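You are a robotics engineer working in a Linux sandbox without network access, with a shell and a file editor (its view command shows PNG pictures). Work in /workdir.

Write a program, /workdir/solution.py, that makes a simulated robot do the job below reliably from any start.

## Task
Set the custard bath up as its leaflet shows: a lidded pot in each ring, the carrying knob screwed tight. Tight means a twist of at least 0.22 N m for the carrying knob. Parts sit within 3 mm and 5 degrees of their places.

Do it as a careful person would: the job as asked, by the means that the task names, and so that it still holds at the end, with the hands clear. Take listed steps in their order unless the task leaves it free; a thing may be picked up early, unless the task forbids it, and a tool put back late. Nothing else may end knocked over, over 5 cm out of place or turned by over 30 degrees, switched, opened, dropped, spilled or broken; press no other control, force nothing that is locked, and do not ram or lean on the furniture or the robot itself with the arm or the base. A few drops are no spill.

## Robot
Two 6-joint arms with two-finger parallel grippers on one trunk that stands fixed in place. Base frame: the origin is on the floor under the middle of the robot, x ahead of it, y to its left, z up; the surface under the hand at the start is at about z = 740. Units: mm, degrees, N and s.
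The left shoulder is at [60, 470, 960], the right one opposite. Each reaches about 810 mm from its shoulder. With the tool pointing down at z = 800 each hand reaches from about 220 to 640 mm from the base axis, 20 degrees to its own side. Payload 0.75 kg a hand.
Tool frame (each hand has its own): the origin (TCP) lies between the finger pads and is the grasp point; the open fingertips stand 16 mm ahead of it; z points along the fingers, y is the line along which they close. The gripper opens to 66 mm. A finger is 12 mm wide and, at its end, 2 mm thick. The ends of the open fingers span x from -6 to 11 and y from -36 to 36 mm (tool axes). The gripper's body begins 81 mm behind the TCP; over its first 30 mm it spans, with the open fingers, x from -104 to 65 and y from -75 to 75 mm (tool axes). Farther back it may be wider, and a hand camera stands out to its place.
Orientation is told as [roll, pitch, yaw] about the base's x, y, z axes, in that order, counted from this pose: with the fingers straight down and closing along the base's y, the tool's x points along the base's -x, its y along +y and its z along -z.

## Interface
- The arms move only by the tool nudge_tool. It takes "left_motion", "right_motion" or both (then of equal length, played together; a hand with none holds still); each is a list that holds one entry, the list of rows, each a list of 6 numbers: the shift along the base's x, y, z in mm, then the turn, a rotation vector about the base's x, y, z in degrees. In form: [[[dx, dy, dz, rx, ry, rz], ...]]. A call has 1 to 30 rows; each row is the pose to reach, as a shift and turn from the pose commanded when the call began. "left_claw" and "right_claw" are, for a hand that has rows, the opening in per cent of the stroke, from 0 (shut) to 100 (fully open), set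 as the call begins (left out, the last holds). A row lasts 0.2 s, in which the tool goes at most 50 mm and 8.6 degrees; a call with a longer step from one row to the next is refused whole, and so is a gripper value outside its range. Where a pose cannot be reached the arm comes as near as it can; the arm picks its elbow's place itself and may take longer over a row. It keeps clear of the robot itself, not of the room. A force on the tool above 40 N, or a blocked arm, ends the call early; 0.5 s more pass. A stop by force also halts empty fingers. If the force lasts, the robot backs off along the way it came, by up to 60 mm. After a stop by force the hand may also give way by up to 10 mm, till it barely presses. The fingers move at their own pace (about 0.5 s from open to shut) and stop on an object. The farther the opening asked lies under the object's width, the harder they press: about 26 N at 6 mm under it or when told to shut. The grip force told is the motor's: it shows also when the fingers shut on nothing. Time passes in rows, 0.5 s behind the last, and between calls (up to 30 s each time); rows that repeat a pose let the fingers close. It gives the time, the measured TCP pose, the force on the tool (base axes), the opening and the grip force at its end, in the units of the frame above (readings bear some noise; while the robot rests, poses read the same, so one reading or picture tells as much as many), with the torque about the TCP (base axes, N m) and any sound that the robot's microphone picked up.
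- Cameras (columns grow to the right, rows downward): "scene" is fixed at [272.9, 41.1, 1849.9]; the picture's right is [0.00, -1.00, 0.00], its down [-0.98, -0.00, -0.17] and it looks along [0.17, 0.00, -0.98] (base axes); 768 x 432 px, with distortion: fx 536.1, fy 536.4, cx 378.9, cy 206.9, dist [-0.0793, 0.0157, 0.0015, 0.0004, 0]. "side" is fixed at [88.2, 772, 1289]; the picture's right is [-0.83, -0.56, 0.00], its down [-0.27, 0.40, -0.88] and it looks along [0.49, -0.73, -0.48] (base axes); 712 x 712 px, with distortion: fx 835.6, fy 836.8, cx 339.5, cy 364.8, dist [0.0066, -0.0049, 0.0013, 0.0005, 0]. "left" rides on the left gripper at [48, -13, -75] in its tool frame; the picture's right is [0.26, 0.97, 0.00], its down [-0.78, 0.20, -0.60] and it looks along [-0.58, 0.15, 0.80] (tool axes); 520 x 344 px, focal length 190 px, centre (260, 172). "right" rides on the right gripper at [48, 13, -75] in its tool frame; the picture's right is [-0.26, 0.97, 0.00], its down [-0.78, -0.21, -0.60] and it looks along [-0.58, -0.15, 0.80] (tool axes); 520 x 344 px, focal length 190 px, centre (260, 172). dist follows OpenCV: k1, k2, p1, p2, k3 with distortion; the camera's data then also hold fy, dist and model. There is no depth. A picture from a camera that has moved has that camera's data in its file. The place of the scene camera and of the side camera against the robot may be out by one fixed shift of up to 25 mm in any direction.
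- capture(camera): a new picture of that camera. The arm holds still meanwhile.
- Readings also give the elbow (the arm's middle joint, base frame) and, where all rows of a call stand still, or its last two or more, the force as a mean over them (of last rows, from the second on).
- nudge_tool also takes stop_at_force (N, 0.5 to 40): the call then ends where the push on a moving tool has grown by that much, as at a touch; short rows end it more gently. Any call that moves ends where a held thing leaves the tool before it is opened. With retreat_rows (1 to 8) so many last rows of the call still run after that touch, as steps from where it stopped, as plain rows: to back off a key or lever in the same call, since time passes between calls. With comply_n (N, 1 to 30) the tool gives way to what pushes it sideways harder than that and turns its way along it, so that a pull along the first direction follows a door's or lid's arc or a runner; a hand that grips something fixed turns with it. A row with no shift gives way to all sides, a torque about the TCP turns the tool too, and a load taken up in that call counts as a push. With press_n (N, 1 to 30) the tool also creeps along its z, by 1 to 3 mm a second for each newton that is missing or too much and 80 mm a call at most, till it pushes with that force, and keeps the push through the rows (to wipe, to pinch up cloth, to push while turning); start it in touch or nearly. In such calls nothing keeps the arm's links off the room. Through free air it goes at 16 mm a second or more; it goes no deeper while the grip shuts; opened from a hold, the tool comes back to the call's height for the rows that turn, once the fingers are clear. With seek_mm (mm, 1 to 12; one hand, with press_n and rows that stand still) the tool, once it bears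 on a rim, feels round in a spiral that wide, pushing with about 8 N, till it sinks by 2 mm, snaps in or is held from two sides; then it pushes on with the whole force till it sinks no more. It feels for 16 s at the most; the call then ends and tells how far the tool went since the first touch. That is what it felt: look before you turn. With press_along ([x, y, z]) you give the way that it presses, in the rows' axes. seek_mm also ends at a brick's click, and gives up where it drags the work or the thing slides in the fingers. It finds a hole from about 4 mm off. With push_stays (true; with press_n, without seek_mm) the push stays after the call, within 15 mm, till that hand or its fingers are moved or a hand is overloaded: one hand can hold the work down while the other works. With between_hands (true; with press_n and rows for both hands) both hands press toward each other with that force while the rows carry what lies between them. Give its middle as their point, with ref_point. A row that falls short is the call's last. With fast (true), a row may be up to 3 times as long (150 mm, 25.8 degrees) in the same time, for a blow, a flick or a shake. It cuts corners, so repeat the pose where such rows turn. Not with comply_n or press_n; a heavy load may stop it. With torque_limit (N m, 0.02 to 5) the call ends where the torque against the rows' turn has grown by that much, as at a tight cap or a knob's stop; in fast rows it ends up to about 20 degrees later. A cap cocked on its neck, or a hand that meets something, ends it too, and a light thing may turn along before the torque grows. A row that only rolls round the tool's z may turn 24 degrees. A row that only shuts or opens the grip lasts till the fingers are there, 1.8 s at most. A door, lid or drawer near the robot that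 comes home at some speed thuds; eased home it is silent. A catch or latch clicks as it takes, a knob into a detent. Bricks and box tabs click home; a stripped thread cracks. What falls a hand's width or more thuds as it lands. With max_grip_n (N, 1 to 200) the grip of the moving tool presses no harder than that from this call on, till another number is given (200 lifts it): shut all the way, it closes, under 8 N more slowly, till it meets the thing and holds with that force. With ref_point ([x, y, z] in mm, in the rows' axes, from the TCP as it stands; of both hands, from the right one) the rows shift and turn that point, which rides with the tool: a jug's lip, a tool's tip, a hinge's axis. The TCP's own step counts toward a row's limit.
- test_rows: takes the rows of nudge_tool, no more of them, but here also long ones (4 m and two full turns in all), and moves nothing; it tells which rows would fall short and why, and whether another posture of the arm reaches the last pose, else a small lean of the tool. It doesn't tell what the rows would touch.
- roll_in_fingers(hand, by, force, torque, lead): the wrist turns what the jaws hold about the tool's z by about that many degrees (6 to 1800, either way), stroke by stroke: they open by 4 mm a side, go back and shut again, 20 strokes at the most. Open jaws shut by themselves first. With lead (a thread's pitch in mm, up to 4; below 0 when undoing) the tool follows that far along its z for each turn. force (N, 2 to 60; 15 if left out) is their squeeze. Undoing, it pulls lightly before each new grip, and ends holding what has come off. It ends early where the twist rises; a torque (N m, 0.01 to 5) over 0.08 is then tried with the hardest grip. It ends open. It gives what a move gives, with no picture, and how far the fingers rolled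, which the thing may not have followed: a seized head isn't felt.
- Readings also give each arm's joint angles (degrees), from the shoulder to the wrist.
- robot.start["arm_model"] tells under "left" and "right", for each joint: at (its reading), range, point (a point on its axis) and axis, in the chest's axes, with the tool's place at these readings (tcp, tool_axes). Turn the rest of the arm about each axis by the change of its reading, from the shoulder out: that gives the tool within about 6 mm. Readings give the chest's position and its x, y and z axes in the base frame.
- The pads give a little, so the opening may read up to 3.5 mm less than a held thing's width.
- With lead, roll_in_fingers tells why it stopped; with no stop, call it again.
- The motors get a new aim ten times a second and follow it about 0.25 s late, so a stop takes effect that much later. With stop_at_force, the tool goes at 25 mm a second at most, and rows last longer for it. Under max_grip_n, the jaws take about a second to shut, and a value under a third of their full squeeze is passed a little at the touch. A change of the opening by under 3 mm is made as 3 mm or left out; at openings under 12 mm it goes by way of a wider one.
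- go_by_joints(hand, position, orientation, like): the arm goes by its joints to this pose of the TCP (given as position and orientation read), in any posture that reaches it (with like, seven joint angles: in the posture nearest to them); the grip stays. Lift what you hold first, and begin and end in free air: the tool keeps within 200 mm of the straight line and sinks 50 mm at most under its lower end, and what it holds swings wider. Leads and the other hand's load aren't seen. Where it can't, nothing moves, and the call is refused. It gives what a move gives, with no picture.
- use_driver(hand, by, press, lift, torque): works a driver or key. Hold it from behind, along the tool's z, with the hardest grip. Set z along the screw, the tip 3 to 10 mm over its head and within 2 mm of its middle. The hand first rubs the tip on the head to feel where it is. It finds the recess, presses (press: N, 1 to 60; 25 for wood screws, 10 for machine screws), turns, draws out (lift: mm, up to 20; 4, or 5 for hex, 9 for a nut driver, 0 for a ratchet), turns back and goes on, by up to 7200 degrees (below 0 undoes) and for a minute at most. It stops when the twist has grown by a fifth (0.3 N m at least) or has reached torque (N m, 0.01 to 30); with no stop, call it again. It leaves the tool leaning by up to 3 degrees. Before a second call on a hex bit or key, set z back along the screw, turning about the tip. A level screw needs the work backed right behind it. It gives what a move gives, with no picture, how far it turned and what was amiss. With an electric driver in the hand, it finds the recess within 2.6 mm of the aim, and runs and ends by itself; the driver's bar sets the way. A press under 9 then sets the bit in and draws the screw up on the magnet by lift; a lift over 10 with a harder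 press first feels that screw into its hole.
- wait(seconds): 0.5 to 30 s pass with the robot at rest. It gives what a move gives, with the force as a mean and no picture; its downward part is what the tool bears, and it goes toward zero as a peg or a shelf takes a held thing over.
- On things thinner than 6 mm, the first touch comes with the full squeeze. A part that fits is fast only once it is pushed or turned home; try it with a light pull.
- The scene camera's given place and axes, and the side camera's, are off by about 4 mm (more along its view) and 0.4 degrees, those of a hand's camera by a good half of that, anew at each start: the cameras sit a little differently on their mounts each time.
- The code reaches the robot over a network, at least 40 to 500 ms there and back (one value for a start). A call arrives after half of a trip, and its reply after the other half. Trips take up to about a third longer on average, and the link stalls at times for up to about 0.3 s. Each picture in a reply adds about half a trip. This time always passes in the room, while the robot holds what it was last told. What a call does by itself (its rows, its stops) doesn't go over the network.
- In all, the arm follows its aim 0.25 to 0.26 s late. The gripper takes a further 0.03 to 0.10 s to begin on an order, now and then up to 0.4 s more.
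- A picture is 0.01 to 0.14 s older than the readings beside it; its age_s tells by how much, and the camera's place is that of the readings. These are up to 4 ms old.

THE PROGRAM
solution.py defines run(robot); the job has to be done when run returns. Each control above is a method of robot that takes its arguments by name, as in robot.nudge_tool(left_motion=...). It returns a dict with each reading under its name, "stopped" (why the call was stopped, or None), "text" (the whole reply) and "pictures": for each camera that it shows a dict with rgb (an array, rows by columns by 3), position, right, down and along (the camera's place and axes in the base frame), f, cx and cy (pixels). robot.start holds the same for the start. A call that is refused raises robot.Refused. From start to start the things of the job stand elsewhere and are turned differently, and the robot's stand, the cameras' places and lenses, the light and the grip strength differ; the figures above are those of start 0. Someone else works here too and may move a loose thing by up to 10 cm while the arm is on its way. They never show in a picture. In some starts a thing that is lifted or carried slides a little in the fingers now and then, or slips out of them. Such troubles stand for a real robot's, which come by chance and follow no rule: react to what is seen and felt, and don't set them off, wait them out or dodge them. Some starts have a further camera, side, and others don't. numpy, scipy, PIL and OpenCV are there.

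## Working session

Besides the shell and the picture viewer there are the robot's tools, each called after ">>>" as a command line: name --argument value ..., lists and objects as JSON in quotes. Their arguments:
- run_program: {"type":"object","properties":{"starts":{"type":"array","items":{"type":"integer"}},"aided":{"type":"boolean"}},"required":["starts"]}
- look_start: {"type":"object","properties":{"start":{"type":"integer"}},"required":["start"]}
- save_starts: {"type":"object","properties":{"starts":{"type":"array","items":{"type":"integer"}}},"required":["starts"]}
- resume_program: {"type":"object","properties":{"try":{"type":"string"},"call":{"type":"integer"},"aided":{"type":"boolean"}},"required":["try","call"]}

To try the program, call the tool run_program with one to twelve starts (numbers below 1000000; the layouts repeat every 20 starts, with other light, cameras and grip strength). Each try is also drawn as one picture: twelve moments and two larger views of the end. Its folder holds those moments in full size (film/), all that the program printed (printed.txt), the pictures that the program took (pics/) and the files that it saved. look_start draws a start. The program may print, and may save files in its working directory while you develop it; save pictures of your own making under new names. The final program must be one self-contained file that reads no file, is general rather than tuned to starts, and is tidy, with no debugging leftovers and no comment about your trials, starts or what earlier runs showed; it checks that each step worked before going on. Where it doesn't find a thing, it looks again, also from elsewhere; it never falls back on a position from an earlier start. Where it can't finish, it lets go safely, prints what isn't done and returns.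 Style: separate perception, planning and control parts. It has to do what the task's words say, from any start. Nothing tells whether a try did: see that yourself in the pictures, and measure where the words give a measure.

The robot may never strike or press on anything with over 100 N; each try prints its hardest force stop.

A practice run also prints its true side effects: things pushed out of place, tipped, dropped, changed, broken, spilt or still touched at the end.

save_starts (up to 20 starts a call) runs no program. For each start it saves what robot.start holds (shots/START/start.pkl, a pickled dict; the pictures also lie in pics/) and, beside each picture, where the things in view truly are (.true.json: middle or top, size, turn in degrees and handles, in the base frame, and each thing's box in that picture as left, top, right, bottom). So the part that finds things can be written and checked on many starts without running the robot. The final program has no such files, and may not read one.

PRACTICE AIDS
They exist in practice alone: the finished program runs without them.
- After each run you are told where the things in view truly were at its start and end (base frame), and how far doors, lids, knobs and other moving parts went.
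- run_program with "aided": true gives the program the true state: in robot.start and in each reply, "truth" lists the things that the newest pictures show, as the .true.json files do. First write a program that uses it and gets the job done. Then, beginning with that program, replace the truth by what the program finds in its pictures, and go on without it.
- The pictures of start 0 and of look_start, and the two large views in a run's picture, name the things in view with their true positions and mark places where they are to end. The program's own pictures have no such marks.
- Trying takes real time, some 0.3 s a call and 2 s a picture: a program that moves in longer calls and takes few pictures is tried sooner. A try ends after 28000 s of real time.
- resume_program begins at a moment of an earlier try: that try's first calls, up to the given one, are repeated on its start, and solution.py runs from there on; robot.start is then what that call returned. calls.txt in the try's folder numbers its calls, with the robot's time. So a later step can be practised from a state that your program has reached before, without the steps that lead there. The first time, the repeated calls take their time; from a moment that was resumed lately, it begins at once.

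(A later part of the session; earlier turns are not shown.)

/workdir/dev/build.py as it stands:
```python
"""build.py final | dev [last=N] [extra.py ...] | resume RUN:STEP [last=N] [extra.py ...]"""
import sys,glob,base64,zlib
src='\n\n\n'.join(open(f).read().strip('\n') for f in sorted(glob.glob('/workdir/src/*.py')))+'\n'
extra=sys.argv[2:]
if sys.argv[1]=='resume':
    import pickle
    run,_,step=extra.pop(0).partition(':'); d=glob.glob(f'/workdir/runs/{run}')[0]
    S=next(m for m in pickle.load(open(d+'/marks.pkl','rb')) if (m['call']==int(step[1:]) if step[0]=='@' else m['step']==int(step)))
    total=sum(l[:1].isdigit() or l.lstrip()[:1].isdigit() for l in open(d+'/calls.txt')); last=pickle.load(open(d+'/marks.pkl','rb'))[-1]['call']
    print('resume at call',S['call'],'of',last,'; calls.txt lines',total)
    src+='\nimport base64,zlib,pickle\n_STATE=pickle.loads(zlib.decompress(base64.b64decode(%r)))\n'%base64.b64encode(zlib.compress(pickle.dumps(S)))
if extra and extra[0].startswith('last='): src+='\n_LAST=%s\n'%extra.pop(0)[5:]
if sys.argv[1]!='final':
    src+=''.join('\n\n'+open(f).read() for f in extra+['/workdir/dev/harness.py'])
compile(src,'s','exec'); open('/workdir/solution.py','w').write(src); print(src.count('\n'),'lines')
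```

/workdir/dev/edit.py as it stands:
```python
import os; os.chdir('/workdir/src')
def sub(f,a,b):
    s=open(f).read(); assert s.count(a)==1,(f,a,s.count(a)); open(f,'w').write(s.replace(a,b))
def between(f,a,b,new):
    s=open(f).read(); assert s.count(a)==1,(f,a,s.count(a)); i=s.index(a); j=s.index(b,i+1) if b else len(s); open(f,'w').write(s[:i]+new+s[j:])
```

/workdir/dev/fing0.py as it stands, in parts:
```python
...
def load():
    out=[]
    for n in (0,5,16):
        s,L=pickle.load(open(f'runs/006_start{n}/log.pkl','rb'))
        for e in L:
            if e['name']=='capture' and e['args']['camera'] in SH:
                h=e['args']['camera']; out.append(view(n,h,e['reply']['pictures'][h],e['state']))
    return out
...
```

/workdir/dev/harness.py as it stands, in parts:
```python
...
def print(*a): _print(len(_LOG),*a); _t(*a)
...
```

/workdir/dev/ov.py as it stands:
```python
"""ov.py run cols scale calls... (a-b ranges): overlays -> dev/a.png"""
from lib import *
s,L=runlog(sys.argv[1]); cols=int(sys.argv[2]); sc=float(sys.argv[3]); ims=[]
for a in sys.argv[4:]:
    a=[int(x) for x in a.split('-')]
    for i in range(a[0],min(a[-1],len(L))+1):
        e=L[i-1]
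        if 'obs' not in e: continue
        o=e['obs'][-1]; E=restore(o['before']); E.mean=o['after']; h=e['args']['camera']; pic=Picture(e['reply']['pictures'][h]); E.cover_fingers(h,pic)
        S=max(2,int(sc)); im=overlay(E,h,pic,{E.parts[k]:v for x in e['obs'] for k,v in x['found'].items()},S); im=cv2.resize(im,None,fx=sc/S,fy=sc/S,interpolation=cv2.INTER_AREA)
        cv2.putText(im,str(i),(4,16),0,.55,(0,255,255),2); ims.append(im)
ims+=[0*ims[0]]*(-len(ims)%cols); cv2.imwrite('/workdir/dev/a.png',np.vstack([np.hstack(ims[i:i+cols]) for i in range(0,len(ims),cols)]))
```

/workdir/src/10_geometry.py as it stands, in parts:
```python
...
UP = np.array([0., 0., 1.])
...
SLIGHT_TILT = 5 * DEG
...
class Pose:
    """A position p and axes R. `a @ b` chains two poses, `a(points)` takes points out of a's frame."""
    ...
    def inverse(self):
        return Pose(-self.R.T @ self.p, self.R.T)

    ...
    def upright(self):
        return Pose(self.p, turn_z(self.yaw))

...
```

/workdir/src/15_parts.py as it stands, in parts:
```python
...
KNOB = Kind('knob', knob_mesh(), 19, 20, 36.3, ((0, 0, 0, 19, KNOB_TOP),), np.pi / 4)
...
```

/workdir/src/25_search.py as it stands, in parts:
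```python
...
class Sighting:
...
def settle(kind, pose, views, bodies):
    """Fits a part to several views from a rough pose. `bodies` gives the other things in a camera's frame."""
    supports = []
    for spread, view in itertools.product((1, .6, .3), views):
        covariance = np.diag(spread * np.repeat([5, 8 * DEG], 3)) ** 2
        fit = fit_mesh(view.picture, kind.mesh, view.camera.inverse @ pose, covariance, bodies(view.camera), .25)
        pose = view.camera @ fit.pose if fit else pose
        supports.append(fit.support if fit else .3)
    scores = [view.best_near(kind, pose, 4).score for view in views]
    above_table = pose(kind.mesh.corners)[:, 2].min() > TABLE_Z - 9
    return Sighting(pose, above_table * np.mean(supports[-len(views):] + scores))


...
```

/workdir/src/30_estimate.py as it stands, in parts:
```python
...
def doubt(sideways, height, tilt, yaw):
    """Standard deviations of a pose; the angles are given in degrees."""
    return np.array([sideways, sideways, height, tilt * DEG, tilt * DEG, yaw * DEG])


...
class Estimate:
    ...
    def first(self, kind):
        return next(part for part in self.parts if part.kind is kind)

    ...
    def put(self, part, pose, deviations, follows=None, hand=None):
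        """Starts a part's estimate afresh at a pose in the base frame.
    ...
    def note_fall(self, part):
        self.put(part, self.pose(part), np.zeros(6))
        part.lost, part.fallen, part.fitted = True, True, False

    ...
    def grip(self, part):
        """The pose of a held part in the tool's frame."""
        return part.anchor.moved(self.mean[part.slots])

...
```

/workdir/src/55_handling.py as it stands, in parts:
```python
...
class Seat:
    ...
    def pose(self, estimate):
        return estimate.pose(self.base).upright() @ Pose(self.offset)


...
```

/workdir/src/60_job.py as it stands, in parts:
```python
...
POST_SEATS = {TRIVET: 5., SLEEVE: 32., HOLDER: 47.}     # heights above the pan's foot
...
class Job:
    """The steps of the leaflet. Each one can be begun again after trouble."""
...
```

>>> run_program --starts '[0,2,5,6,9,11,14,17]' --aided true

```text
start 0: the program ran to its end; ended at 119 s after 39 calls; force stops 0; side effects: none; picture: runs/033_start0/film.png
truly, at the start (base frame, mm): water bath pan middle [546.0, -28.0, 802.0], turned -86.0 degrees; perforated steel trivet middle [584.0, 329.0, 764.0], turned -98.0 degrees; spacer sleeve middle [601.0, 181.0, 757.0], turned -98.0 degrees; four-ring pot holder middle [610.0, -385.0, 783.0], turned -90.0 degrees; custard pot middle [540.0, -230.0, 779.0], turned -90.0 degrees; pot lid middle [494.0, 195.0, 765.0], turned -98.0 degrees; custard pot middle [455.0, -230.0, 779.0], turned -90.0 degrees; pot lid middle [420.0, 210.0, 765.0], turned -98.0 degrees; custard pot middle [455.0, -315.0, 779.0], turned -90.0 degrees; pot lid middle [431.0, 294.0, 765.0], turned -98.0 degrees; custard pot middle [455.0, -400.0, 779.0], turned -90.0 degrees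; pot lid middle [443.0, 378.0, 765.0], turned -98.0 degrees; carrying knob middle [640.0, -235.0, 764.0], turned -90.0 degrees; pot board middle [555.0, -330.0, 745.0], turned -90.0 degrees; trivet board middle [536.0, 295.0, 745.0], turned -98.0 degrees
truly, at the end (base frame, mm): water bath pan middle [546.0, -28.0, 802.0], turned -86.0 degrees; perforated steel trivet middle [584.0, 329.0, 764.0], turned -98.0 degrees; spacer sleeve middle [601.0, 181.0, 757.0], turned -98.0 degrees; four-ring pot holder middle [610.0, -385.0, 783.0], turned -90.0 degrees; custard pot middle [540.0, -230.0, 779.0], turned -90.0 degrees; pot lid middle [494.0, 195.0, 765.0], turned -98.0 degrees; custard pot middle [455.0, -230.0, 779.0], turned -90.0 degrees; pot lid middle [420.0, 210.0, 765.0], turned -98.0 degrees; custard pot middle [455.0, -315.0, 779.0], turned -90.0 degrees; pot lid middle [431.0, 294.0, 765.0], turned -98.0 degrees; custard pot middle [455.0, -400.0, 779.0], turned -90.0 degrees; pot lid middle [443.0, 378.0, 765.0], turned -98.0 degrees; carrying knob middle [640.0, -235.0, 764.0], turned -90.0 degrees; checked napkin middle [475.0, -644.0, 758.0], its own corners [[512.0, -611.0, 741.0], [571.0, -702.0, 741.0], [487.0, -741.0, 741.0], [345.0, -535.0, 741.0]], 28% lying open; pot board middle [555.0, -330.0, 745.0], turned -90.0 degrees; trivet board middle [536.0, 295.0, 745.0], turned -98.0 degrees
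35   made out knob [ 639. -229.  764.] tilt 0 score 0.97 true [640.0, -235.0, 764.0] 0
35 knob [ 638. -232.  750.] -> [ 639. -229.  750.] tilt 0.4 lost False
39 moved []
39 pics 12 clock 119 real s 132 cpu 14

start 2: the program ran to its end; ended at 111 s after 39 calls; force stops 0; side effects: none; picture: runs/033_start2/film.png
truly, at the start (base frame, mm): water bath pan middle [542.0, -20.0, 802.0], turned -81.0 degrees; perforated steel trivet middle [588.0, 345.0, 764.0], turned -97.0 degrees; spacer sleeve middle [608.0, 197.0, 757.0], turned -97.0 degrees; four-ring pot holder middle [606.0, -387.0, 783.0], turned -88.0 degrees; custard pot middle [530.0, -235.0, 779.0], turned -88.0 degrees; pot lid middle [500.0, 209.0, 765.0], turned -97.0 degrees; custard pot middle [445.0, -238.0, 779.0], turned -88.0 degrees; pot lid middle [427.0, 223.0, 765.0], turned -97.0 degrees; custard pot middle [449.0, -323.0, 779.0], turned -88.0 degrees; pot lid middle [436.0, 307.0, 765.0], turned -97.0 degrees; custard pot middle [452.0, -408.0, 779.0], turned -88.0 degrees; pot lid middle [446.0, 392.0, 765.0], turned -97.0 degrees; carrying knob middle [630.0, -236.0, 764.0], turned -88.0 degrees; pot board middle [549.0, -334.0, 745.0], turned -88.0 degrees; trivet board middle [541.0, 310.0, 745.0], turned -97.0 degrees
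truly, at the end (base frame, mm): water bath pan middle [542.0, -20.0, 802.0], turned -81.0 degrees; perforated steel trivet middle [588.0, 345.0, 764.0], turned -97.0 degrees; spacer sleeve middle [608.0, 197.0, 757.0], turned -97.0 degrees; four-ring pot holder middle [606.0, -387.0, 783.0], turned -88.0 degrees; custard pot middle [530.0, -235.0, 779.0], turned -88.0 degrees; pot lid middle [500.0, 209.0, 765.0], turned -97.0 degrees; custard pot middle [445.0, -238.0, 779.0], turned -88.0 degrees; pot lid middle [427.0, 223.0, 765.0], turned -97.0 degrees; custard pot middle [449.0, -323.0, 779.0], turned -88.0 degrees; pot lid middle [436.0, 307.0, 765.0], turned -97.0 degrees; custard pot middle [452.0, -408.0, 779.0], turned -88.0 degrees; pot lid middle [446.0, 392.0, 765.0], turned -97.0 degrees; carrying knob middle [630.0, -236.0, 764.0], turned -88.0 degrees; checked napkin middle [475.0, -644.0, 758.0], its own corners [[512.0, -611.0, 741.0], [571.0, -702.0, 741.0], [487.0, -741.0, 741.0], [345.0, -535.0, 741.0]], 28% lying open; pot board middle [549.0, -334.0, 745.0], turned -88.0 degrees; trivet board middle [541.0, 310.0, 745.0], turned -97.0 degrees
35   made out knob [ 631. -228.  764.] tilt 5 score 0.91 true [630.0, -236.0, 764.0] 0
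35 knob [ 630. -229.  750.] -> [ 630. -227.  750.] tilt 5.3 lost False
39 moved []
39 pics 12 clock 110 real s 123 cpu 14

start 5: the program ran to its end; ended at 137 s after 46 calls; force stops 0; side effects: none; picture: runs/033_start5/film.png
truly, at the start (base frame, mm): water bath pan middle [493.0, -20.0, 802.0], turned -79.0 degrees; perforated steel trivet middle [592.0, 340.0, 764.0], turned -96.0 degrees; spacer sleeve middle [613.0, 192.0, 757.0], turned -96.0 degrees; four-ring pot holder middle [622.0, -392.0, 783.0], turned -89.0 degrees; custard pot middle [549.0, -238.0, 779.0], turned -89.0 degrees; pot lid middle [506.0, 204.0, 765.0], turned -96.0 degrees; custard pot middle [464.0, -239.0, 779.0], turned -89.0 degrees; pot lid middle [432.0, 217.0, 765.0], turned -96.0 degrees; custard pot middle [466.0, -324.0, 779.0], turned -89.0 degrees; pot lid middle [441.0, 301.0, 765.0], turned -96.0 degrees; custard pot middle [467.0, -409.0, 779.0], turned -89.0 degrees; pot lid middle [450.0, 386.0, 765.0], turned -96.0 degrees; carrying knob middle [649.0, -241.0, 764.0], turned -89.0 degrees; pot board middle [566.0, -337.0, 745.0], turned -89.0 degrees; checked napkin middle [475.0, -644.0, 758.0], its own corners [[512.0, -611.0, 741.0], [571.0, -702.0, 741.0], [487.0, -741.0, 741.0], [345.0, -535.0, 741.0]], 28% lying open; trivet board middle [545.0, 305.0, 745.0], turned -96.0 degrees
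truly, at the end (base frame, mm): water bath pan middle [493.0, -20.0, 802.0], turned -79.0 degrees; perforated steel trivet middle [592.0, 340.0, 764.0], turned -96.0 degrees; spacer sleeve middle [613.0, 192.0, 757.0], turned -96.0 degrees; four-ring pot holder middle [622.0, -392.0, 783.0], turned -89.0 degrees; custard pot middle [549.0, -238.0, 779.0], turned -89.0 degrees; pot lid middle [506.0, 204.0, 765.0], turned -96.0 degrees; custard pot middle [464.0, -239.0, 779.0], turned -89.0 degrees; pot lid middle [432.0, 217.0, 765.0], turned -96.0 degrees; custard pot middle [466.0, -324.0, 779.0], turned -89.0 degrees; pot lid middle [441.0, 301.0, 765.0], turned -96.0 degrees; custard pot middle [467.0, -409.0, 779.0], turned -89.0 degrees; pot lid middle [450.0, 386.0, 765.0], turned -96.0 degrees; carrying knob middle [649.0, -241.0, 764.0], turned -89.0 degrees; checked napkin middle [475.0, -644.0, 758.0], its own corners [[512.0, -611.0, 741.0], [571.0, -702.0, 741.0], [487.0, -741.0, 741.0], [345.0, -535.0, 741.0]], 28% lying open; trivet board middle [545.0, 305.0, 745.0], turned -96.0 degrees; pot board middle [566.0, -337.0, 745.0], turned -89.0 degrees
32   made out knob [585. 346. 765.] tilt 157 score 0.50 true [649.0, -241.0, 764.0] 0
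42   made out knob [ 653. -232.  763.] tilt 1 score 0.94 true [649.0, -241.0, 764.0] 0
42 knob [ 648. -231.  750.] -> [ 653. -232.  749.] tilt 0.8 lost False
46 moved []
46 pics 14 clock 136 real s 150 cpu 18

start 6: the program ran to its end; ended at 102 s after 38 calls; force stops 0; side effects: none; picture: runs/033_start6/film.png
truly, at the start (base frame, mm): water bath pan middle [547.0, -17.0, 802.0], turned -85.0 degrees; perforated steel trivet middle [574.0, 338.0, 764.0], turned -86.0 degrees; spacer sleeve middle [622.0, 197.0, 757.0], turned -86.0 degrees; four-ring pot holder middle [610.0, -385.0, 783.0], turned -90.0 degrees; custard pot middle [540.0, -230.0, 779.0], turned -90.0 degrees; pot lid middle [514.0, 188.0, 765.0], turned -86.0 degrees; custard pot middle [455.0, -230.0, 779.0], turned -90.0 degrees; pot lid middle [439.0, 188.0, 765.0], turned -86.0 degrees; custard pot middle [455.0, -315.0, 779.0], turned -90.0 degrees; pot lid middle [433.0, 272.0, 765.0], turned -86.0 degrees; custard pot middle [455.0, -400.0, 779.0], turned -90.0 degrees; pot lid middle [426.0, 357.0, 765.0], turned -86.0 degrees; carrying knob middle [640.0, -235.0, 764.0], turned -90.0 degrees; pot board middle [555.0, -330.0, 745.0], turned -90.0 degrees
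truly, at the end (base frame, mm): water bath pan middle [547.0, -17.0, 802.0], turned -85.0 degrees; perforated steel trivet middle [574.0, 338.0, 764.0], turned -86.0 degrees; spacer sleeve middle [622.0, 197.0, 757.0], turned -86.0 degrees; four-ring pot holder middle [610.0, -385.0, 783.0], turned -90.0 degrees; custard pot middle [540.0, -230.0, 779.0], turned -90.0 degrees; pot lid middle [514.0, 188.0, 765.0], turned -86.0 degrees; custard pot middle [455.0, -230.0, 779.0], turned -90.0 degrees; pot lid middle [439.0, 188.0, 765.0], turned -86.0 degrees; custard pot middle [455.0, -315.0, 779.0], turned -90.0 degrees; pot lid middle [433.0, 272.0, 765.0], turned -86.0 degrees; custard pot middle [455.0, -400.0, 779.0], turned -90.0 degrees; pot lid middle [426.0, 357.0, 765.0], turned -86.0 degrees; carrying knob middle [640.0, -235.0, 764.0], turned -90.0 degrees; checked napkin middle [475.0, -644.0, 758.0], its own corners [[512.0, -611.0, 741.0], [571.0, -702.0, 741.0], [487.0, -741.0, 741.0], [345.0, -535.0, 741.0]], 28% lying open; trivet board middle [534.0, 295.0, 745.0], turned -86.0 degrees; pot board middle [555.0, -330.0, 745.0], turned -90.0 degrees
34   made out knob [ 634. -238.  764.] tilt 1 score 0.97 true [640.0, -235.0, 764.0] 0
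34 knob [ 633. -239.  750.] -> [ 634. -237.  750.] tilt 1.4 lost False
38 moved []
38 pics 12 clock 102 real s 113 cpu 12

start 9: the program ran to its end; ended at 104 s after 38 calls; force stops 0; side effects: none; picture: runs/033_start9/film.png
truly, at the start (base frame, mm): water bath pan middle [554.0, -25.0, 802.0], turned -91.0 degrees; perforated steel trivet middle [598.0, 330.0, 764.0], turned -90.0 degrees; spacer sleeve middle [635.0, 185.0, 757.0], turned -90.0 degrees; four-ring pot holder middle [624.0, -385.0, 783.0], turned -90.0 degrees; custard pot middle [556.0, -229.0, 779.0], turned -90.0 degrees; pot lid middle [527.0, 185.0, 765.0], turned -90.0 degrees; custard pot middle [471.0, -228.0, 779.0], turned -90.0 degrees; pot lid middle [452.0, 190.0, 765.0], turned -90.0 degrees; custard pot middle [470.0, -313.0, 779.0], turned -90.0 degrees; pot lid middle [452.0, 275.0, 765.0], turned -90.0 degrees; custard pot middle [469.0, -398.0, 779.0], turned -90.0 degrees; pot lid middle [452.0, 360.0, 765.0], turned -90.0 degrees; carrying knob middle [656.0, -235.0, 764.0], turned -90.0 degrees; pot board middle [570.0, -329.0, 745.0], turned -90.0 degrees; trivet board middle [555.0, 290.0, 745.0], turned -90.0 degrees
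truly, at the end (base frame, mm): water bath pan middle [554.0, -25.0, 802.0], turned -91.0 degrees; perforated steel trivet middle [598.0, 330.0, 764.0], turned -90.0 degrees; spacer sleeve middle [635.0, 185.0, 757.0], turned -90.0 degrees; four-ring pot holder middle [624.0, -385.0, 783.0], turned -90.0 degrees; custard pot middle [556.0, -229.0, 779.0], turned -90.0 degrees; pot lid middle [527.0, 185.0, 765.0], turned -90.0 degrees; custard pot middle [471.0, -228.0, 779.0], turned -90.0 degrees; pot lid middle [452.0, 190.0, 765.0], turned -90.0 degrees; custard pot middle [470.0, -313.0, 779.0], turned -90.0 degrees; pot lid middle [452.0, 275.0, 765.0], turned -90.0 degrees; custard pot middle [469.0, -398.0, 779.0], turned -90.0 degrees; pot lid middle [452.0, 360.0, 765.0], turned -90.0 degrees; carrying knob middle [656.0, -235.0, 764.0], turned -90.0 degrees; checked napkin middle [475.0, -644.0, 758.0], its own corners [[512.0, -611.0, 741.0], [571.0, -702.0, 741.0], [487.0, -741.0, 741.0], [345.0, -535.0, 741.0]], 28% lying open; pot board middle [570.0, -329.0, 745.0], turned -90.0 degrees; trivet board middle [555.0, 290.0, 745.0], turned -90.0 degrees
34   made out knob [ 657. -234.  765.] tilt 3 score 0.96 true [656.0, -235.0, 764.0] 0
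34 knob [ 655. -235.  750.] -> [ 657. -233.  751.] tilt 3.2 lost False
38 moved []
38 pics 12 clock 104 real s 121 cpu 14

start 11: the program ran to its end; ended at 113 s after 39 calls; force stops 0; side effects: none; picture: runs/033_start11/film.png
truly, at the start (base frame, mm): water bath pan middle [482.0, -9.0, 802.0], turned -92.0 degrees; perforated steel trivet middle [598.0, 330.0, 764.0], turned -90.0 degrees; spacer sleeve middle [635.0, 185.0, 757.0], turned -90.0 degrees; four-ring pot holder middle [620.0, -398.0, 783.0], turned -90.0 degrees; custard pot middle [550.0, -243.0, 779.0], turned -90.0 degrees; pot lid middle [527.0, 185.0, 765.0], turned -90.0 degrees; custard pot middle [465.0, -243.0, 779.0], turned -90.0 degrees; pot lid middle [452.0, 190.0, 765.0], turned -90.0 degrees; custard pot middle [465.0, -328.0, 779.0], turned -90.0 degrees; pot lid middle [452.0, 275.0, 765.0], turned -90.0 degrees; custard pot middle [465.0, -413.0, 779.0], turned -90.0 degrees; pot lid middle [452.0, 360.0, 765.0], turned -90.0 degrees; carrying knob middle [650.0, -248.0, 764.0], turned -90.0 degrees; trivet board middle [555.0, 290.0, 745.0], turned -90.0 degrees; pot board middle [565.0, -343.0, 745.0], turned -90.0 degrees
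truly, at the end (base frame, mm): water bath pan middle [482.0, -9.0, 802.0], turned -92.0 degrees; perforated steel trivet middle [598.0, 330.0, 764.0], turned -90.0 degrees; spacer sleeve middle [635.0, 185.0, 757.0], turned -90.0 degrees; four-ring pot holder middle [620.0, -398.0, 783.0], turned -90.0 degrees; custard pot middle [550.0, -243.0, 779.0], turned -90.0 degrees; pot lid middle [527.0, 185.0, 765.0], turned -90.0 degrees; custard pot middle [465.0, -243.0, 779.0], turned -90.0 degrees; pot lid middle [452.0, 190.0, 765.0], turned -90.0 degrees; custard pot middle [465.0, -328.0, 779.0], turned -90.0 degrees; pot lid middle [452.0, 275.0, 765.0], turned -90.0 degrees; custard pot middle [465.0, -413.0, 779.0], turned -90.0 degrees; pot lid middle [452.0, 360.0, 765.0], turned -90.0 degrees; carrying knob middle [650.0, -248.0, 764.0], turned -90.0 degrees; checked napkin middle [475.0, -644.0, 758.0], its own corners [[512.0, -611.0, 741.0], [571.0, -702.0, 741.0], [487.0, -741.0, 741.0], [345.0, -535.0, 741.0]], 28% lying open; pot board middle [565.0, -343.0, 745.0], turned -90.0 degrees; trivet board middle [555.0, 290.0, 745.0], turned -90.0 degrees
35   made out knob [ 650. -248.  763.] tilt 3 score 0.95 true [650.0, -248.0, 764.0] 0
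35 knob [ 649. -249.  750.] -> [ 650. -248.  749.] tilt 3.3 lost False
39 moved []
39 pics 12 clock 112 real s 123 cpu 13

start 14: the program ran to its end; ended at 111 s after 39 calls; force stops 0; side effects: none; picture: runs/033_start14/film.png
truly, at the start (base frame, mm): water bath pan middle [557.0, -17.0, 802.0], turned -88.0 degrees; perforated steel trivet middle [601.0, 348.0, 764.0], turned -99.0 degrees; spacer sleeve middle [615.0, 199.0, 757.0], turned -99.0 degrees; four-ring pot holder middle [596.0, -390.0, 783.0], turned -94.0 degrees; custard pot middle [538.0, -230.0, 779.0], turned -94.0 degrees; pot lid middle [508.0, 216.0, 765.0], turned -99.0 degrees; custard pot middle [453.0, -224.0, 779.0], turned -94.0 degrees; pot lid middle [435.0, 233.0, 765.0], turned -99.0 degrees; custard pot middle [447.0, -309.0, 779.0], turned -94.0 degrees; pot lid middle [448.0, 317.0, 765.0], turned -99.0 degrees; custard pot middle [441.0, -393.0, 779.0], turned -94.0 degrees; pot lid middle [461.0, 401.0, 765.0], turned -99.0 degrees; carrying knob middle [638.0, -243.0, 764.0], turned -94.0 degrees; pot board middle [546.0, -331.0, 745.0], turned -94.0 degrees
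truly, at the end (base frame, mm): water bath pan middle [557.0, -17.0, 802.0], turned -88.0 degrees; perforated steel trivet middle [601.0, 348.0, 764.0], turned -99.0 degrees; spacer sleeve middle [615.0, 199.0, 757.0], turned -99.0 degrees; four-ring pot holder middle [596.0, -390.0, 783.0], turned -94.0 degrees; custard pot middle [538.0, -230.0, 779.0], turned -94.0 degrees; pot lid middle [508.0, 216.0, 765.0], turned -99.0 degrees; custard pot middle [453.0, -224.0, 779.0], turned -94.0 degrees; pot lid middle [435.0, 233.0, 765.0], turned -99.0 degrees; custard pot middle [447.0, -309.0, 779.0], turned -94.0 degrees; pot lid middle [448.0, 317.0, 765.0], turned -99.0 degrees; custard pot middle [441.0, -393.0, 779.0], turned -94.0 degrees; pot lid middle [461.0, 401.0, 765.0], turned -99.0 degrees; carrying knob middle [638.0, -243.0, 764.0], turned -94.0 degrees; checked napkin middle [475.0, -644.0, 758.0], its own corners [[512.0, -611.0, 741.0], [571.0, -702.0, 741.0], [487.0, -741.0, 741.0], [345.0, -535.0, 741.0]], 28% lying open; pot board middle [546.0, -331.0, 745.0], turned -94.0 degrees; trivet board middle [552.0, 315.0, 745.0], turned -99.0 degrees
35   made out knob [ 642. -237.  764.] tilt 1 score 0.96 true [638.0, -243.0, 764.0] 0
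35 knob [ 641. -237.  750.] -> [ 642. -237.  750.] tilt 1.1 lost False
39 moved []
39 pics 12 clock 110 real s 118 cpu 12

start 17: the program ran to its end; ended at 101 s after 38 calls; force stops 0; side effects: none; picture: runs/033_start17/film.png
truly, at the start (base frame, mm): water bath pan middle [524.0, -18.0, 802.0], turned -83.0 degrees; perforated steel trivet middle [572.0, 352.0, 764.0], turned -86.0 degrees; spacer sleeve middle [618.0, 210.0, 757.0], turned -86.0 degrees; four-ring pot holder middle [603.0, -382.0, 783.0], turned -92.0 degrees; custard pot middle [539.0, -224.0, 779.0], turned -92.0 degrees; pot lid middle [510.0, 203.0, 765.0], turned -86.0 degrees; custard pot middle [454.0, -221.0, 779.0], turned -92.0 degrees; pot lid middle [435.0, 203.0, 765.0], turned -86.0 degrees; custard pot middle [450.0, -306.0, 779.0], turned -92.0 degrees; pot lid middle [429.0, 288.0, 765.0], turned -86.0 degrees; custard pot middle [447.0, -391.0, 779.0], turned -92.0 degrees; pot lid middle [424.0, 373.0, 765.0], turned -86.0 degrees; carrying knob middle [638.0, -233.0, 764.0], turned -92.0 degrees; pot board middle [550.0, -325.0, 745.0], turned -92.0 degrees; trivet board middle [531.0, 309.0, 745.0], turned -86.0 degrees
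truly, at the end (base frame, mm): water bath pan middle [524.0, -18.0, 802.0], turned -83.0 degrees; perforated steel trivet middle [572.0, 352.0, 764.0], turned -86.0 degrees; spacer sleeve middle [618.0, 210.0, 757.0], turned -86.0 degrees; four-ring pot holder middle [603.0, -382.0, 783.0], turned -92.0 degrees; custard pot middle [539.0, -224.0, 779.0], turned -92.0 degrees; pot lid middle [510.0, 203.0, 765.0], turned -86.0 degrees; custard pot middle [454.0, -221.0, 779.0], turned -92.0 degrees; pot lid middle [435.0, 203.0, 765.0], turned -86.0 degrees; custard pot middle [450.0, -306.0, 779.0], turned -92.0 degrees; pot lid middle [429.0, 288.0, 765.0], turned -86.0 degrees; custard pot middle [447.0, -391.0, 779.0], turned -92.0 degrees; pot lid middle [424.0, 373.0, 765.0], turned -86.0 degrees; carrying knob middle [638.0, -233.0, 764.0], turned -92.0 degrees; checked napkin middle [475.0, -644.0, 758.0], its own corners [[512.0, -611.0, 741.0], [571.0, -702.0, 741.0], [487.0, -741.0, 741.0], [345.0, -535.0, 741.0]], 28% lying open; trivet board middle [531.0, 309.0, 745.0], turned -86.0 degrees; pot board middle [550.0, -325.0, 745.0], turned -92.0 degrees
34   made out knob [ 639. -235.  764.] tilt 1 score 0.97 true [638.0, -233.0, 764.0] 0
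34 knob [ 638. -234.  750.] -> [ 639. -235.  749.] tilt 0.7 lost False
38 moved []
38 pics 12 clock 101 real s 116 cpu 14
```

```bash
cd /workdir/dev && cat > /tmp/e.py <<'E'
from edit import *
sub('25_search.py','''    return Sighting(pose, above_table * np.mean(supports[-len(views):] + scores))
''','''    stands = kind is KNOB and pose.tilt < 2 * SLIGHT_TILT
    return Sighting(pose.upright() if stands else pose, above_table * np.mean(supports[-len(views):] + scores))
''')
E
python -c "exec(open('/tmp/e.py').read())"; grep -n -A4 "def upright\|def stance" ../src/10_geometry.py
cat > x_midway.py <<'E'
# practice fixture: takes a run up with trivet, sleeve and holder already on the post
_st=Job.steps
def _mid(self):
    for kind,height in POST_SEATS.items():
        part=self.estimate.first(kind); self.estimate.put(part,Pose(UP*height),doubt(.4,.6,.4,1)); part.fitted=True
    def fall(): self.estimate.note_fall(self.knob)
    for n,(name,f) in enumerate(_st(self)):
        yield name,(fall if n in (3,4,5) else f)
Job.steps=_mid
E
cd .. && python dev/build.py dev last=7 dev/x_midway.py
```

```text
93:    def upright(self):
94-        return Pose(self.p, turn_z(self.yaw))
95-
96:    def stance(self):
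97-        """This pose without its turn about its own z; a slight tilt is left out too."""
98-        return Pose(self.p, turn(heading(bearing(self.R[:, 2]) + np.pi / 2) * self.tilt * (self.tilt > SLIGHT_TILT)))
99-
100-    def moved(self, step):
2448 lines
```

>>> resume_program --try "032_start66" --call 198 --aided true

```text
start 66: the program ran to its end; ended at 640 s after 154 calls; force stops 0; side effects: none; picture: runs/034_start66/film.png
truly, at the start (base frame, mm): water bath pan middle [547.0, -17.0, 802.0], turned -85.0 degrees; perforated steel trivet middle [574.0, 338.0, 764.0], turned -86.0 degrees; spacer sleeve middle [622.0, 197.0, 757.0], turned -86.0 degrees; four-ring pot holder middle [610.0, -385.0, 783.0], turned -90.0 degrees; custard pot middle [540.0, -230.0, 779.0], turned -90.0 degrees; pot lid middle [514.0, 188.0, 765.0], turned -86.0 degrees; custard pot middle [455.0, -230.0, 779.0], turned -90.0 degrees; pot lid middle [439.0, 188.0, 765.0], turned -86.0 degrees; custard pot middle [455.0, -315.0, 779.0], turned -90.0 degrees; pot lid middle [433.0, 272.0, 765.0], turned -86.0 degrees; custard pot middle [455.0, -400.0, 779.0], turned -90.0 degrees; pot lid middle [426.0, 357.0, 765.0], turned -86.0 degrees; carrying knob middle [640.0, -235.0, 764.0], turned -90.0 degrees; pot board middle [555.0, -330.0, 745.0], turned -90.0 degrees; trivet board middle [534.0, 295.0, 745.0], turned -86.0 degrees
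truly, at the end (base frame, mm): water bath pan middle [349.0, -56.0, 802.0], turned -92.0 degrees; perforated steel trivet middle [349.0, -57.0, 759.0], turned 173.0 degrees; spacer sleeve middle [350.0, -57.0, 780.0], turned -117.0 degrees; four-ring pot holder middle [349.0, -57.0, 820.0], turned -2.0 degrees; custard pot middle [540.0, -230.0, 779.0], turned -90.0 degrees; pot lid middle [514.0, 188.0, 765.0], turned -86.0 degrees; custard pot middle [455.0, -230.0, 779.0], turned -90.0 degrees; pot lid middle [439.0, 188.0, 765.0], turned -86.0 degrees; custard pot middle [455.0, -315.0, 779.0], turned -90.0 degrees; pot lid middle [433.0, 273.0, 765.0], turned -86.0 degrees; custard pot middle [455.0, -400.0, 779.0], turned -90.0 degrees; pot lid middle [426.0, 357.0, 765.0], turned -86.0 degrees; carrying knob middle [349.0, -56.0, 868.0], turned -35.0 degrees; pot board middle [555.0, -330.0, 745.0], turned -90.0 degrees; trivet board middle [534.0, 295.0, 745.0], turned -86.0 degrees
32   made out knob [192. 505. 775.] tilt 72 score 0.35 true [518.0, -399.0, 766.0] 58
40   made out knob [ 510. -401.  765.] tilt 57 score 0.88 true [518.0, -399.0, 766.0] 58
142    ! ['stopped in row 10 (right hand): the torque grew by the amount asked; the commanded pose is now the measured one']
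151   twist 0.423
154 pics 37 clock 640 real s 480 cpu 18
```

```bash
cd /workdir && python dev/build.py resume 029_start14:@203 last=7
```

```text
resume at call 203 of 427 ; calls.txt lines 427
2440 lines
```

>>> resume_program --try "029_start14" --call 203 --aided true

```text
start 14: the program ran to its end; ended at 771 s after 170 calls; force stops 0; side effects: none; picture: runs/035_start14/film.png
truly, at the start (base frame, mm): water bath pan middle [557.0, -17.0, 802.0], turned -88.0 degrees; perforated steel trivet middle [601.0, 348.0, 764.0], turned -99.0 degrees; spacer sleeve middle [615.0, 199.0, 757.0], turned -99.0 degrees; four-ring pot holder middle [596.0, -390.0, 783.0], turned -94.0 degrees; custard pot middle [538.0, -230.0, 779.0], turned -94.0 degrees; pot lid middle [508.0, 216.0, 765.0], turned -99.0 degrees; custard pot middle [453.0, -224.0, 779.0], turned -94.0 degrees; pot lid middle [435.0, 233.0, 765.0], turned -99.0 degrees; custard pot middle [447.0, -309.0, 779.0], turned -94.0 degrees; pot lid middle [448.0, 317.0, 765.0], turned -99.0 degrees; custard pot middle [441.0, -393.0, 779.0], turned -94.0 degrees; pot lid middle [461.0, 401.0, 765.0], turned -99.0 degrees; carrying knob middle [638.0, -243.0, 764.0], turned -94.0 degrees; pot board middle [546.0, -331.0, 745.0], turned -94.0 degrees
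truly, at the end (base frame, mm): water bath pan middle [339.0, -63.0, 802.0], turned -92.0 degrees; perforated steel trivet middle [339.0, -63.0, 759.0], turned 161.0 degrees; spacer sleeve middle [340.0, -63.0, 780.0], turned -130.0 degrees; four-ring pot holder middle [339.0, -64.0, 820.0], turned -1.0 degrees; custard pot middle [538.0, -230.0, 779.0], turned -94.0 degrees; pot lid middle [508.0, 216.0, 765.0], turned -99.0 degrees; custard pot middle [453.0, -224.0, 779.0], turned -94.0 degrees; pot lid middle [435.0, 233.0, 765.0], turned -99.0 degrees; custard pot middle [446.0, -308.0, 779.0], turned -97.0 degrees; pot lid middle [448.0, 317.0, 765.0], turned -99.0 degrees; custard pot middle [441.0, -393.0, 779.0], turned -94.0 degrees; pot lid middle [461.0, 401.0, 765.0], turned -99.0 degrees; carrying knob middle [339.0, -63.0, 868.0], turned -157.0 degrees; pot board middle [546.0, -331.0, 745.0], turned -94.0 degrees; trivet board middle [552.0, 315.0, 745.0], turned -99.0 degrees
12   made out knob [ 644. -351.  754.] tilt 0 score 0.85 true [640.0, -355.0, 764.0] 180
20 the knob lies the other way up; trying again
57   made out knob [ 567. -409.  769.] tilt 90 score 0.84 true [562.0, -413.0, 769.0] 90
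158    ! ['stopped in row 10 (right hand): the torque grew by the amount asked; the commanded pose is now the measured one']
167   twist 0.445
170 pics 41 clock 771 real s 524 cpu 18
```

```bash
cd /workdir && python - <<'E'
import glob,pickle
for f in sorted(glob.glob('runs/02[3-9]*/marks.pkl')+glob.glob('runs/03*/marks.pkl')):
    M=pickle.load(open(f,'rb')); m=[x for x in M if x['step']==17]
    if m:
        e=m[0]['est']; print(f.split('/')[1],m[0]['call'],(e['parts'][0][0]+e['mean'][60:63]).round(),end=' | ')
E
echo; grep -h -A3 "STEP 17" runs/02[3-9]*/trace.txt | grep "at pan" | awk '{print $4,$6}' | sort | uniq -c
```

```text
023_start20 524 [344. -57. 740.] | 023_start21 524 [345. -63. 740.] | 023_start22 532 [347. -59. 740.] | 023_start23 530 [341. -58. 740.] | 023_start24 512 [349. -68. 740.] | 023_start25 513 [349. -61. 740.] | 023_start26 563 [346. -61. 740.] | 023_start27 534 [344. -60. 740.] | 023_start29 521 [343. -60. 740.] | 023_start30 540 [350. -58. 740.] | 023_start31 527 [352. -65. 740.] | 029_start28 680 [332. -65. 740.] | 029_start3 634 [345. -64. 740.] | 029_start46 608 [342. -58. 740.] | 029_start55 603 [343. -58. 740.] | 029_start59 614 [344. -59. 740.] | 
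      9 right 0
      1 right 10
      6 right 5
```

```bash
cd /workdir && grep -n "body\|again" runs/029_start28/printed.txt | cut -c1-170; grep -A8 "STEP 17" runs/029_start28/trace.txt | tail -12 | cut -c1-170; python dev/build.py resume 029_start28:17
```

```text
2:24 the pan is not where it should be; trying again
3:24 the pan is not where it should be; trying again
5:65    ! ["right hand out of reach, approached as far as the arm can: row 1 (row 1: the arm would meet the robot's body; short by 5.0 mm and 0.0 degrees)"]
6:68    ! ["right hand out of reach, approached as far as the arm can: row 2 (row 2: the arm would meet the robot's body; short by 12.0 mm and 2.0 degrees)"]
7:71    ! ["right hand out of reach, approached as far as the arm can: row 2 (row 2: the arm would meet the robot's body; short by 25.0 mm and 4.0 degrees)"]
8:74    ! ["right hand out of reach, approached as far as the arm can: row 2 (row 2: the arm would meet the robot's body; short by 36.0 mm and 6.0 degrees)"]
9:77    ! ["right hand out of reach, approached as far as the arm can: row 2 (row 2: the arm would meet the robot's body; short by 16.0 mm and 2.0 degrees)"]
10:80    ! ["right hand out of reach, approached as far as the arm can: row 2 (row 2: the arm would meet the robot's body; short by 24.0 mm and 4.0 degrees)"]
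11:83    ! ["right hand out of reach, approached as far as the arm can: row 2 (row 2: the arm would meet the robot's body; short by 30.0 mm and 5.0 degrees)"]
12:86    ! ["right hand out of reach, approached as far as the arm can: row 2 (row 2: the arm would meet the robot's body; short by 38.0 mm and 7.0 degrees)"]
13:89    ! ["right hand out of reach, approached as far as the arm can: row 2 (row 2: the arm would meet the robot's body; short by 43.0 mm and 7.0 degrees)"]
14:93 the pan does not slide; trying again
15:197 the holder is not where it should be; trying again
16:287 the pan is not where it should be; trying again
17:287 the pan is not where it should be; trying again
21:447 the pan is not where it should be; trying again
22:447 the pan is not where it should be; trying again
24:576 the pan is not where it should be; trying again
25:576 the pan is not where it should be; trying again
27:680 the pan is not where it should be; trying again
28:680 the pan is not where it should be; trying again
680 STEP 17 slide the pan back to where it stood t 1185
680 the pan is not where it should be; trying again
680 STEP 17 slide the pan back to where it stood t 1185
680 the pan is not where it should be; trying again
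683   placed pan 0 [340.9 -65.  740. ] 76
701 sighted [332. -65.] -> [334. -65.] scene [-6.  0. -1.]
701 STEP 17 slide the pan back to where it stood t 1239
711   at pan right lean 5 az 20 q [  62.8   28.5  106.7    8.8   48.1 -139.6] [332.5 -68.3 740. ]
714   seek pan True
716   seek pan True
725 STEP 18 take the hands clear t 1280
725 pics 215 clock 1280 real s 1644 cpu 89
resume at call 680 of 725 ; calls.txt lines 725
2438 lines
```

>>> resume_program --try "029_start28" --call 680

```text
start 28: the program ran to its end; ended at 1231 s after 26 calls; force stops 0; side effects: none; picture: runs/036_start28/film.png
truly, at the start (base frame, mm): water bath pan middle [477.0, -10.0, 802.0], turned -94.0 degrees; perforated steel trivet middle [586.0, 349.0, 764.0], turned -88.0 degrees; spacer sleeve middle [628.0, 205.0, 757.0], turned -88.0 degrees; four-ring pot holder middle [600.0, -369.0, 783.0], turned -86.0 degrees; custard pot middle [519.0, -219.0, 779.0], turned -86.0 degrees; pot lid middle [521.0, 201.0, 765.0], turned -88.0 degrees; custard pot middle [435.0, -225.0, 779.0], turned -86.0 degrees; pot lid middle [445.0, 203.0, 765.0], turned -88.0 degrees; custard pot middle [441.0, -310.0, 779.0], turned -86.0 degrees; pot lid middle [442.0, 288.0, 765.0], turned -88.0 degrees; custard pot middle [446.0, -394.0, 779.0], turned -86.0 degrees; pot lid middle [439.0, 373.0, 765.0], turned -88.0 degrees; carrying knob middle [620.0, -217.0, 764.0], turned -86.0 degrees; pot board middle [541.0, -318.0, 745.0], turned -86.0 degrees
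truly, at the end (base frame, mm): water bath pan middle [463.0, -14.0, 802.0], turned -105.0 degrees; perforated steel trivet middle [462.0, -14.0, 759.0], turned -145.0 degrees; spacer sleeve middle [463.0, -14.0, 780.0], turned -123.0 degrees; four-ring pot holder middle [463.0, -14.0, 820.0], turned -16.0 degrees; custard pot middle [433.0, 35.0, 783.0], turned -170.0 degrees; pot lid middle [434.0, 34.0, 821.0], turned -119.0 degrees; custard pot middle [511.0, 14.0, 783.0], turned 60.0 degrees; pot lid middle [511.0, 15.0, 821.0], turned -111.0 degrees; custard pot middle [491.0, -66.0, 783.0], turned -28.0 degrees; pot lid middle [490.0, -67.0, 821.0], turned -31.0 degrees; custard pot middle [412.0, -43.0, 783.0], turned -59.0 degrees; pot lid middle [412.0, -44.0, 821.0], turned 125.0 degrees; carrying knob middle [463.0, -14.0, 868.0], turned 108.0 degrees; checked napkin middle [475.0, -644.0, 758.0], its own corners [[512.0, -611.0, 741.0], [571.0, -702.0, 741.0], [487.0, -741.0, 741.0], [345.0, -535.0, 741.0]], 28% lying open; pot board middle [541.0, -318.0, 745.0], turned -86.0 degrees; trivet board middle [545.0, 307.0, 745.0], turned -88.0 degrees
26 pics 9 clock 1231 real s 83 cpu 3
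```

```bash
cd /workdir && cat runs/036_start28/trace.txt | cut -c1-170
```

```text
0 STEP 17 slide the pan back to where it stood t 0
12   at pan right lean 5 az 20 q [  64.9   31.5  100.8   10.3   49.6 -121. ] [332.  -65.6 740. ]
26 STEP 18 take the hands clear t 1231
26 pics 9 clock 1231 real s 83 cpu 3
```

View /workdir/runs/036_start28/film.png

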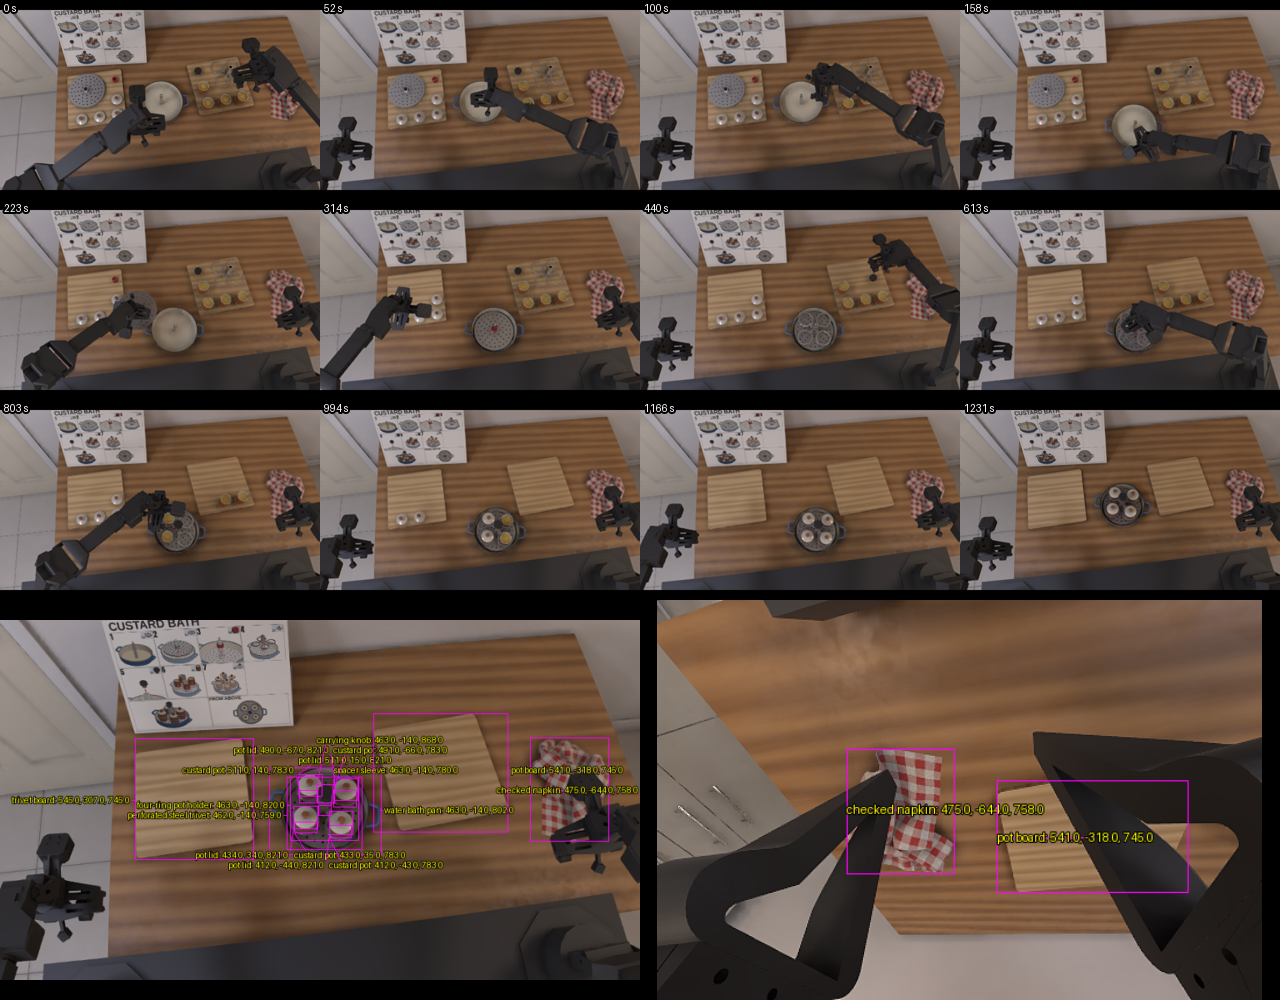

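```bash
cd /workdir && cat > dev/x_lean.py <<'E'
# practice fixture: the first push is made with the fingers leaning back as far as they may
_ph=pushing_holds; _n=[0]
def pushing_holds():
    _n[0]+=1
    return [(h,c) for h,c in _ph() if _n[0]>1 or h.grip.inverse.R[0,2]<-.22]
E
python dev/build.py resume 029_start28:17 dev/x_lean.py
```

```text
resume at call 680 of 725 ; calls.txt lines 725
2445 lines
```

>>> resume_program --try "029_start28" --call 680

```text
start 28: the program ran to its end; ended at 1263 s after 41 calls; force stops 0; side effects: none; picture: runs/037_start28/film.png
truly, at the start (base frame, mm): water bath pan middle [477.0, -10.0, 802.0], turned -94.0 degrees; perforated steel trivet middle [586.0, 349.0, 764.0], turned -88.0 degrees; spacer sleeve middle [628.0, 205.0, 757.0], turned -88.0 degrees; four-ring pot holder middle [600.0, -369.0, 783.0], turned -86.0 degrees; custard pot middle [519.0, -219.0, 779.0], turned -86.0 degrees; pot lid middle [521.0, 201.0, 765.0], turned -88.0 degrees; custard pot middle [435.0, -225.0, 779.0], turned -86.0 degrees; pot lid middle [445.0, 203.0, 765.0], turned -88.0 degrees; custard pot middle [441.0, -310.0, 779.0], turned -86.0 degrees; pot lid middle [442.0, 288.0, 765.0], turned -88.0 degrees; custard pot middle [446.0, -394.0, 779.0], turned -86.0 degrees; pot lid middle [439.0, 373.0, 765.0], turned -88.0 degrees; carrying knob middle [620.0, -217.0, 764.0], turned -86.0 degrees; pot board middle [541.0, -318.0, 745.0], turned -86.0 degrees
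truly, at the end (base frame, mm): water bath pan middle [488.0, -3.0, 802.0], turned -96.0 degrees; perforated steel trivet middle [488.0, -3.0, 759.0], turned -135.0 degrees; spacer sleeve middle [488.0, -3.0, 780.0], turned -114.0 degrees; four-ring pot holder middle [488.0, -3.0, 820.0], turned -6.0 degrees; custard pot middle [451.0, 40.0, 783.0], turned -161.0 degrees; pot lid middle [452.0, 40.0, 821.0], turned -109.0 degrees; custard pot middle [532.0, 33.0, 783.0], turned 70.0 degrees; pot lid middle [531.0, 34.0, 821.0], turned -101.0 degrees; custard pot middle [525.0, -49.0, 783.0], turned -18.0 degrees; pot lid middle [524.0, -50.0, 821.0], turned -21.0 degrees; custard pot middle [443.0, -40.0, 783.0], turned -49.0 degrees; pot lid middle [443.0, -41.0, 821.0], turned 135.0 degrees; carrying knob middle [488.0, -3.0, 868.0], turned 118.0 degrees; checked napkin middle [475.0, -644.0, 758.0], its own corners [[512.0, -611.0, 741.0], [571.0, -702.0, 741.0], [487.0, -741.0, 741.0], [345.0, -535.0, 741.0]], 28% lying open; pot board middle [541.0, -318.0, 745.0], turned -86.0 degrees; trivet board middle [545.0, 307.0, 745.0], turned -88.0 degrees
15 the pan is not where it should be; trying again
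41 pics 14 clock 1263 real s 96 cpu 3
```

```bash
cd /workdir/dev && cat ../runs/037_start28/trace.txt | cut -c1-170; python ov.py 037_start28 2 1.4 11 15 2>&1 | tail -3
```

```text
0 STEP 17 slide the pan back to where it stood t 0
11   at pan right lean 15 az 20 q [  58.7   32.6   99.9   13.4   60.5 -153.1] [332.  -65.7 740. ]
14   seek pan False
15 the pan is not where it should be; trying again
15 STEP 17 slide the pan back to where it stood t 1212
27   at pan right lean 5 az 17 q [  63.9   30.3  102.7   -0.6   43.4 -127.8] [365.8 -45.  740. ]
41 STEP 18 take the hands clear t 1263
41 pics 14 clock 1263 real s 96 cpu 3
    ims+=[0*ims[0]]*(-len(ims)%cols); cv2.imwrite('/workdir/dev/a.png',np.vstack([np.hstack(ims[i:i+cols]) for i in range(0,len(ims),cols)]))
            ~~~^^^
IndexError: list index out of range
```

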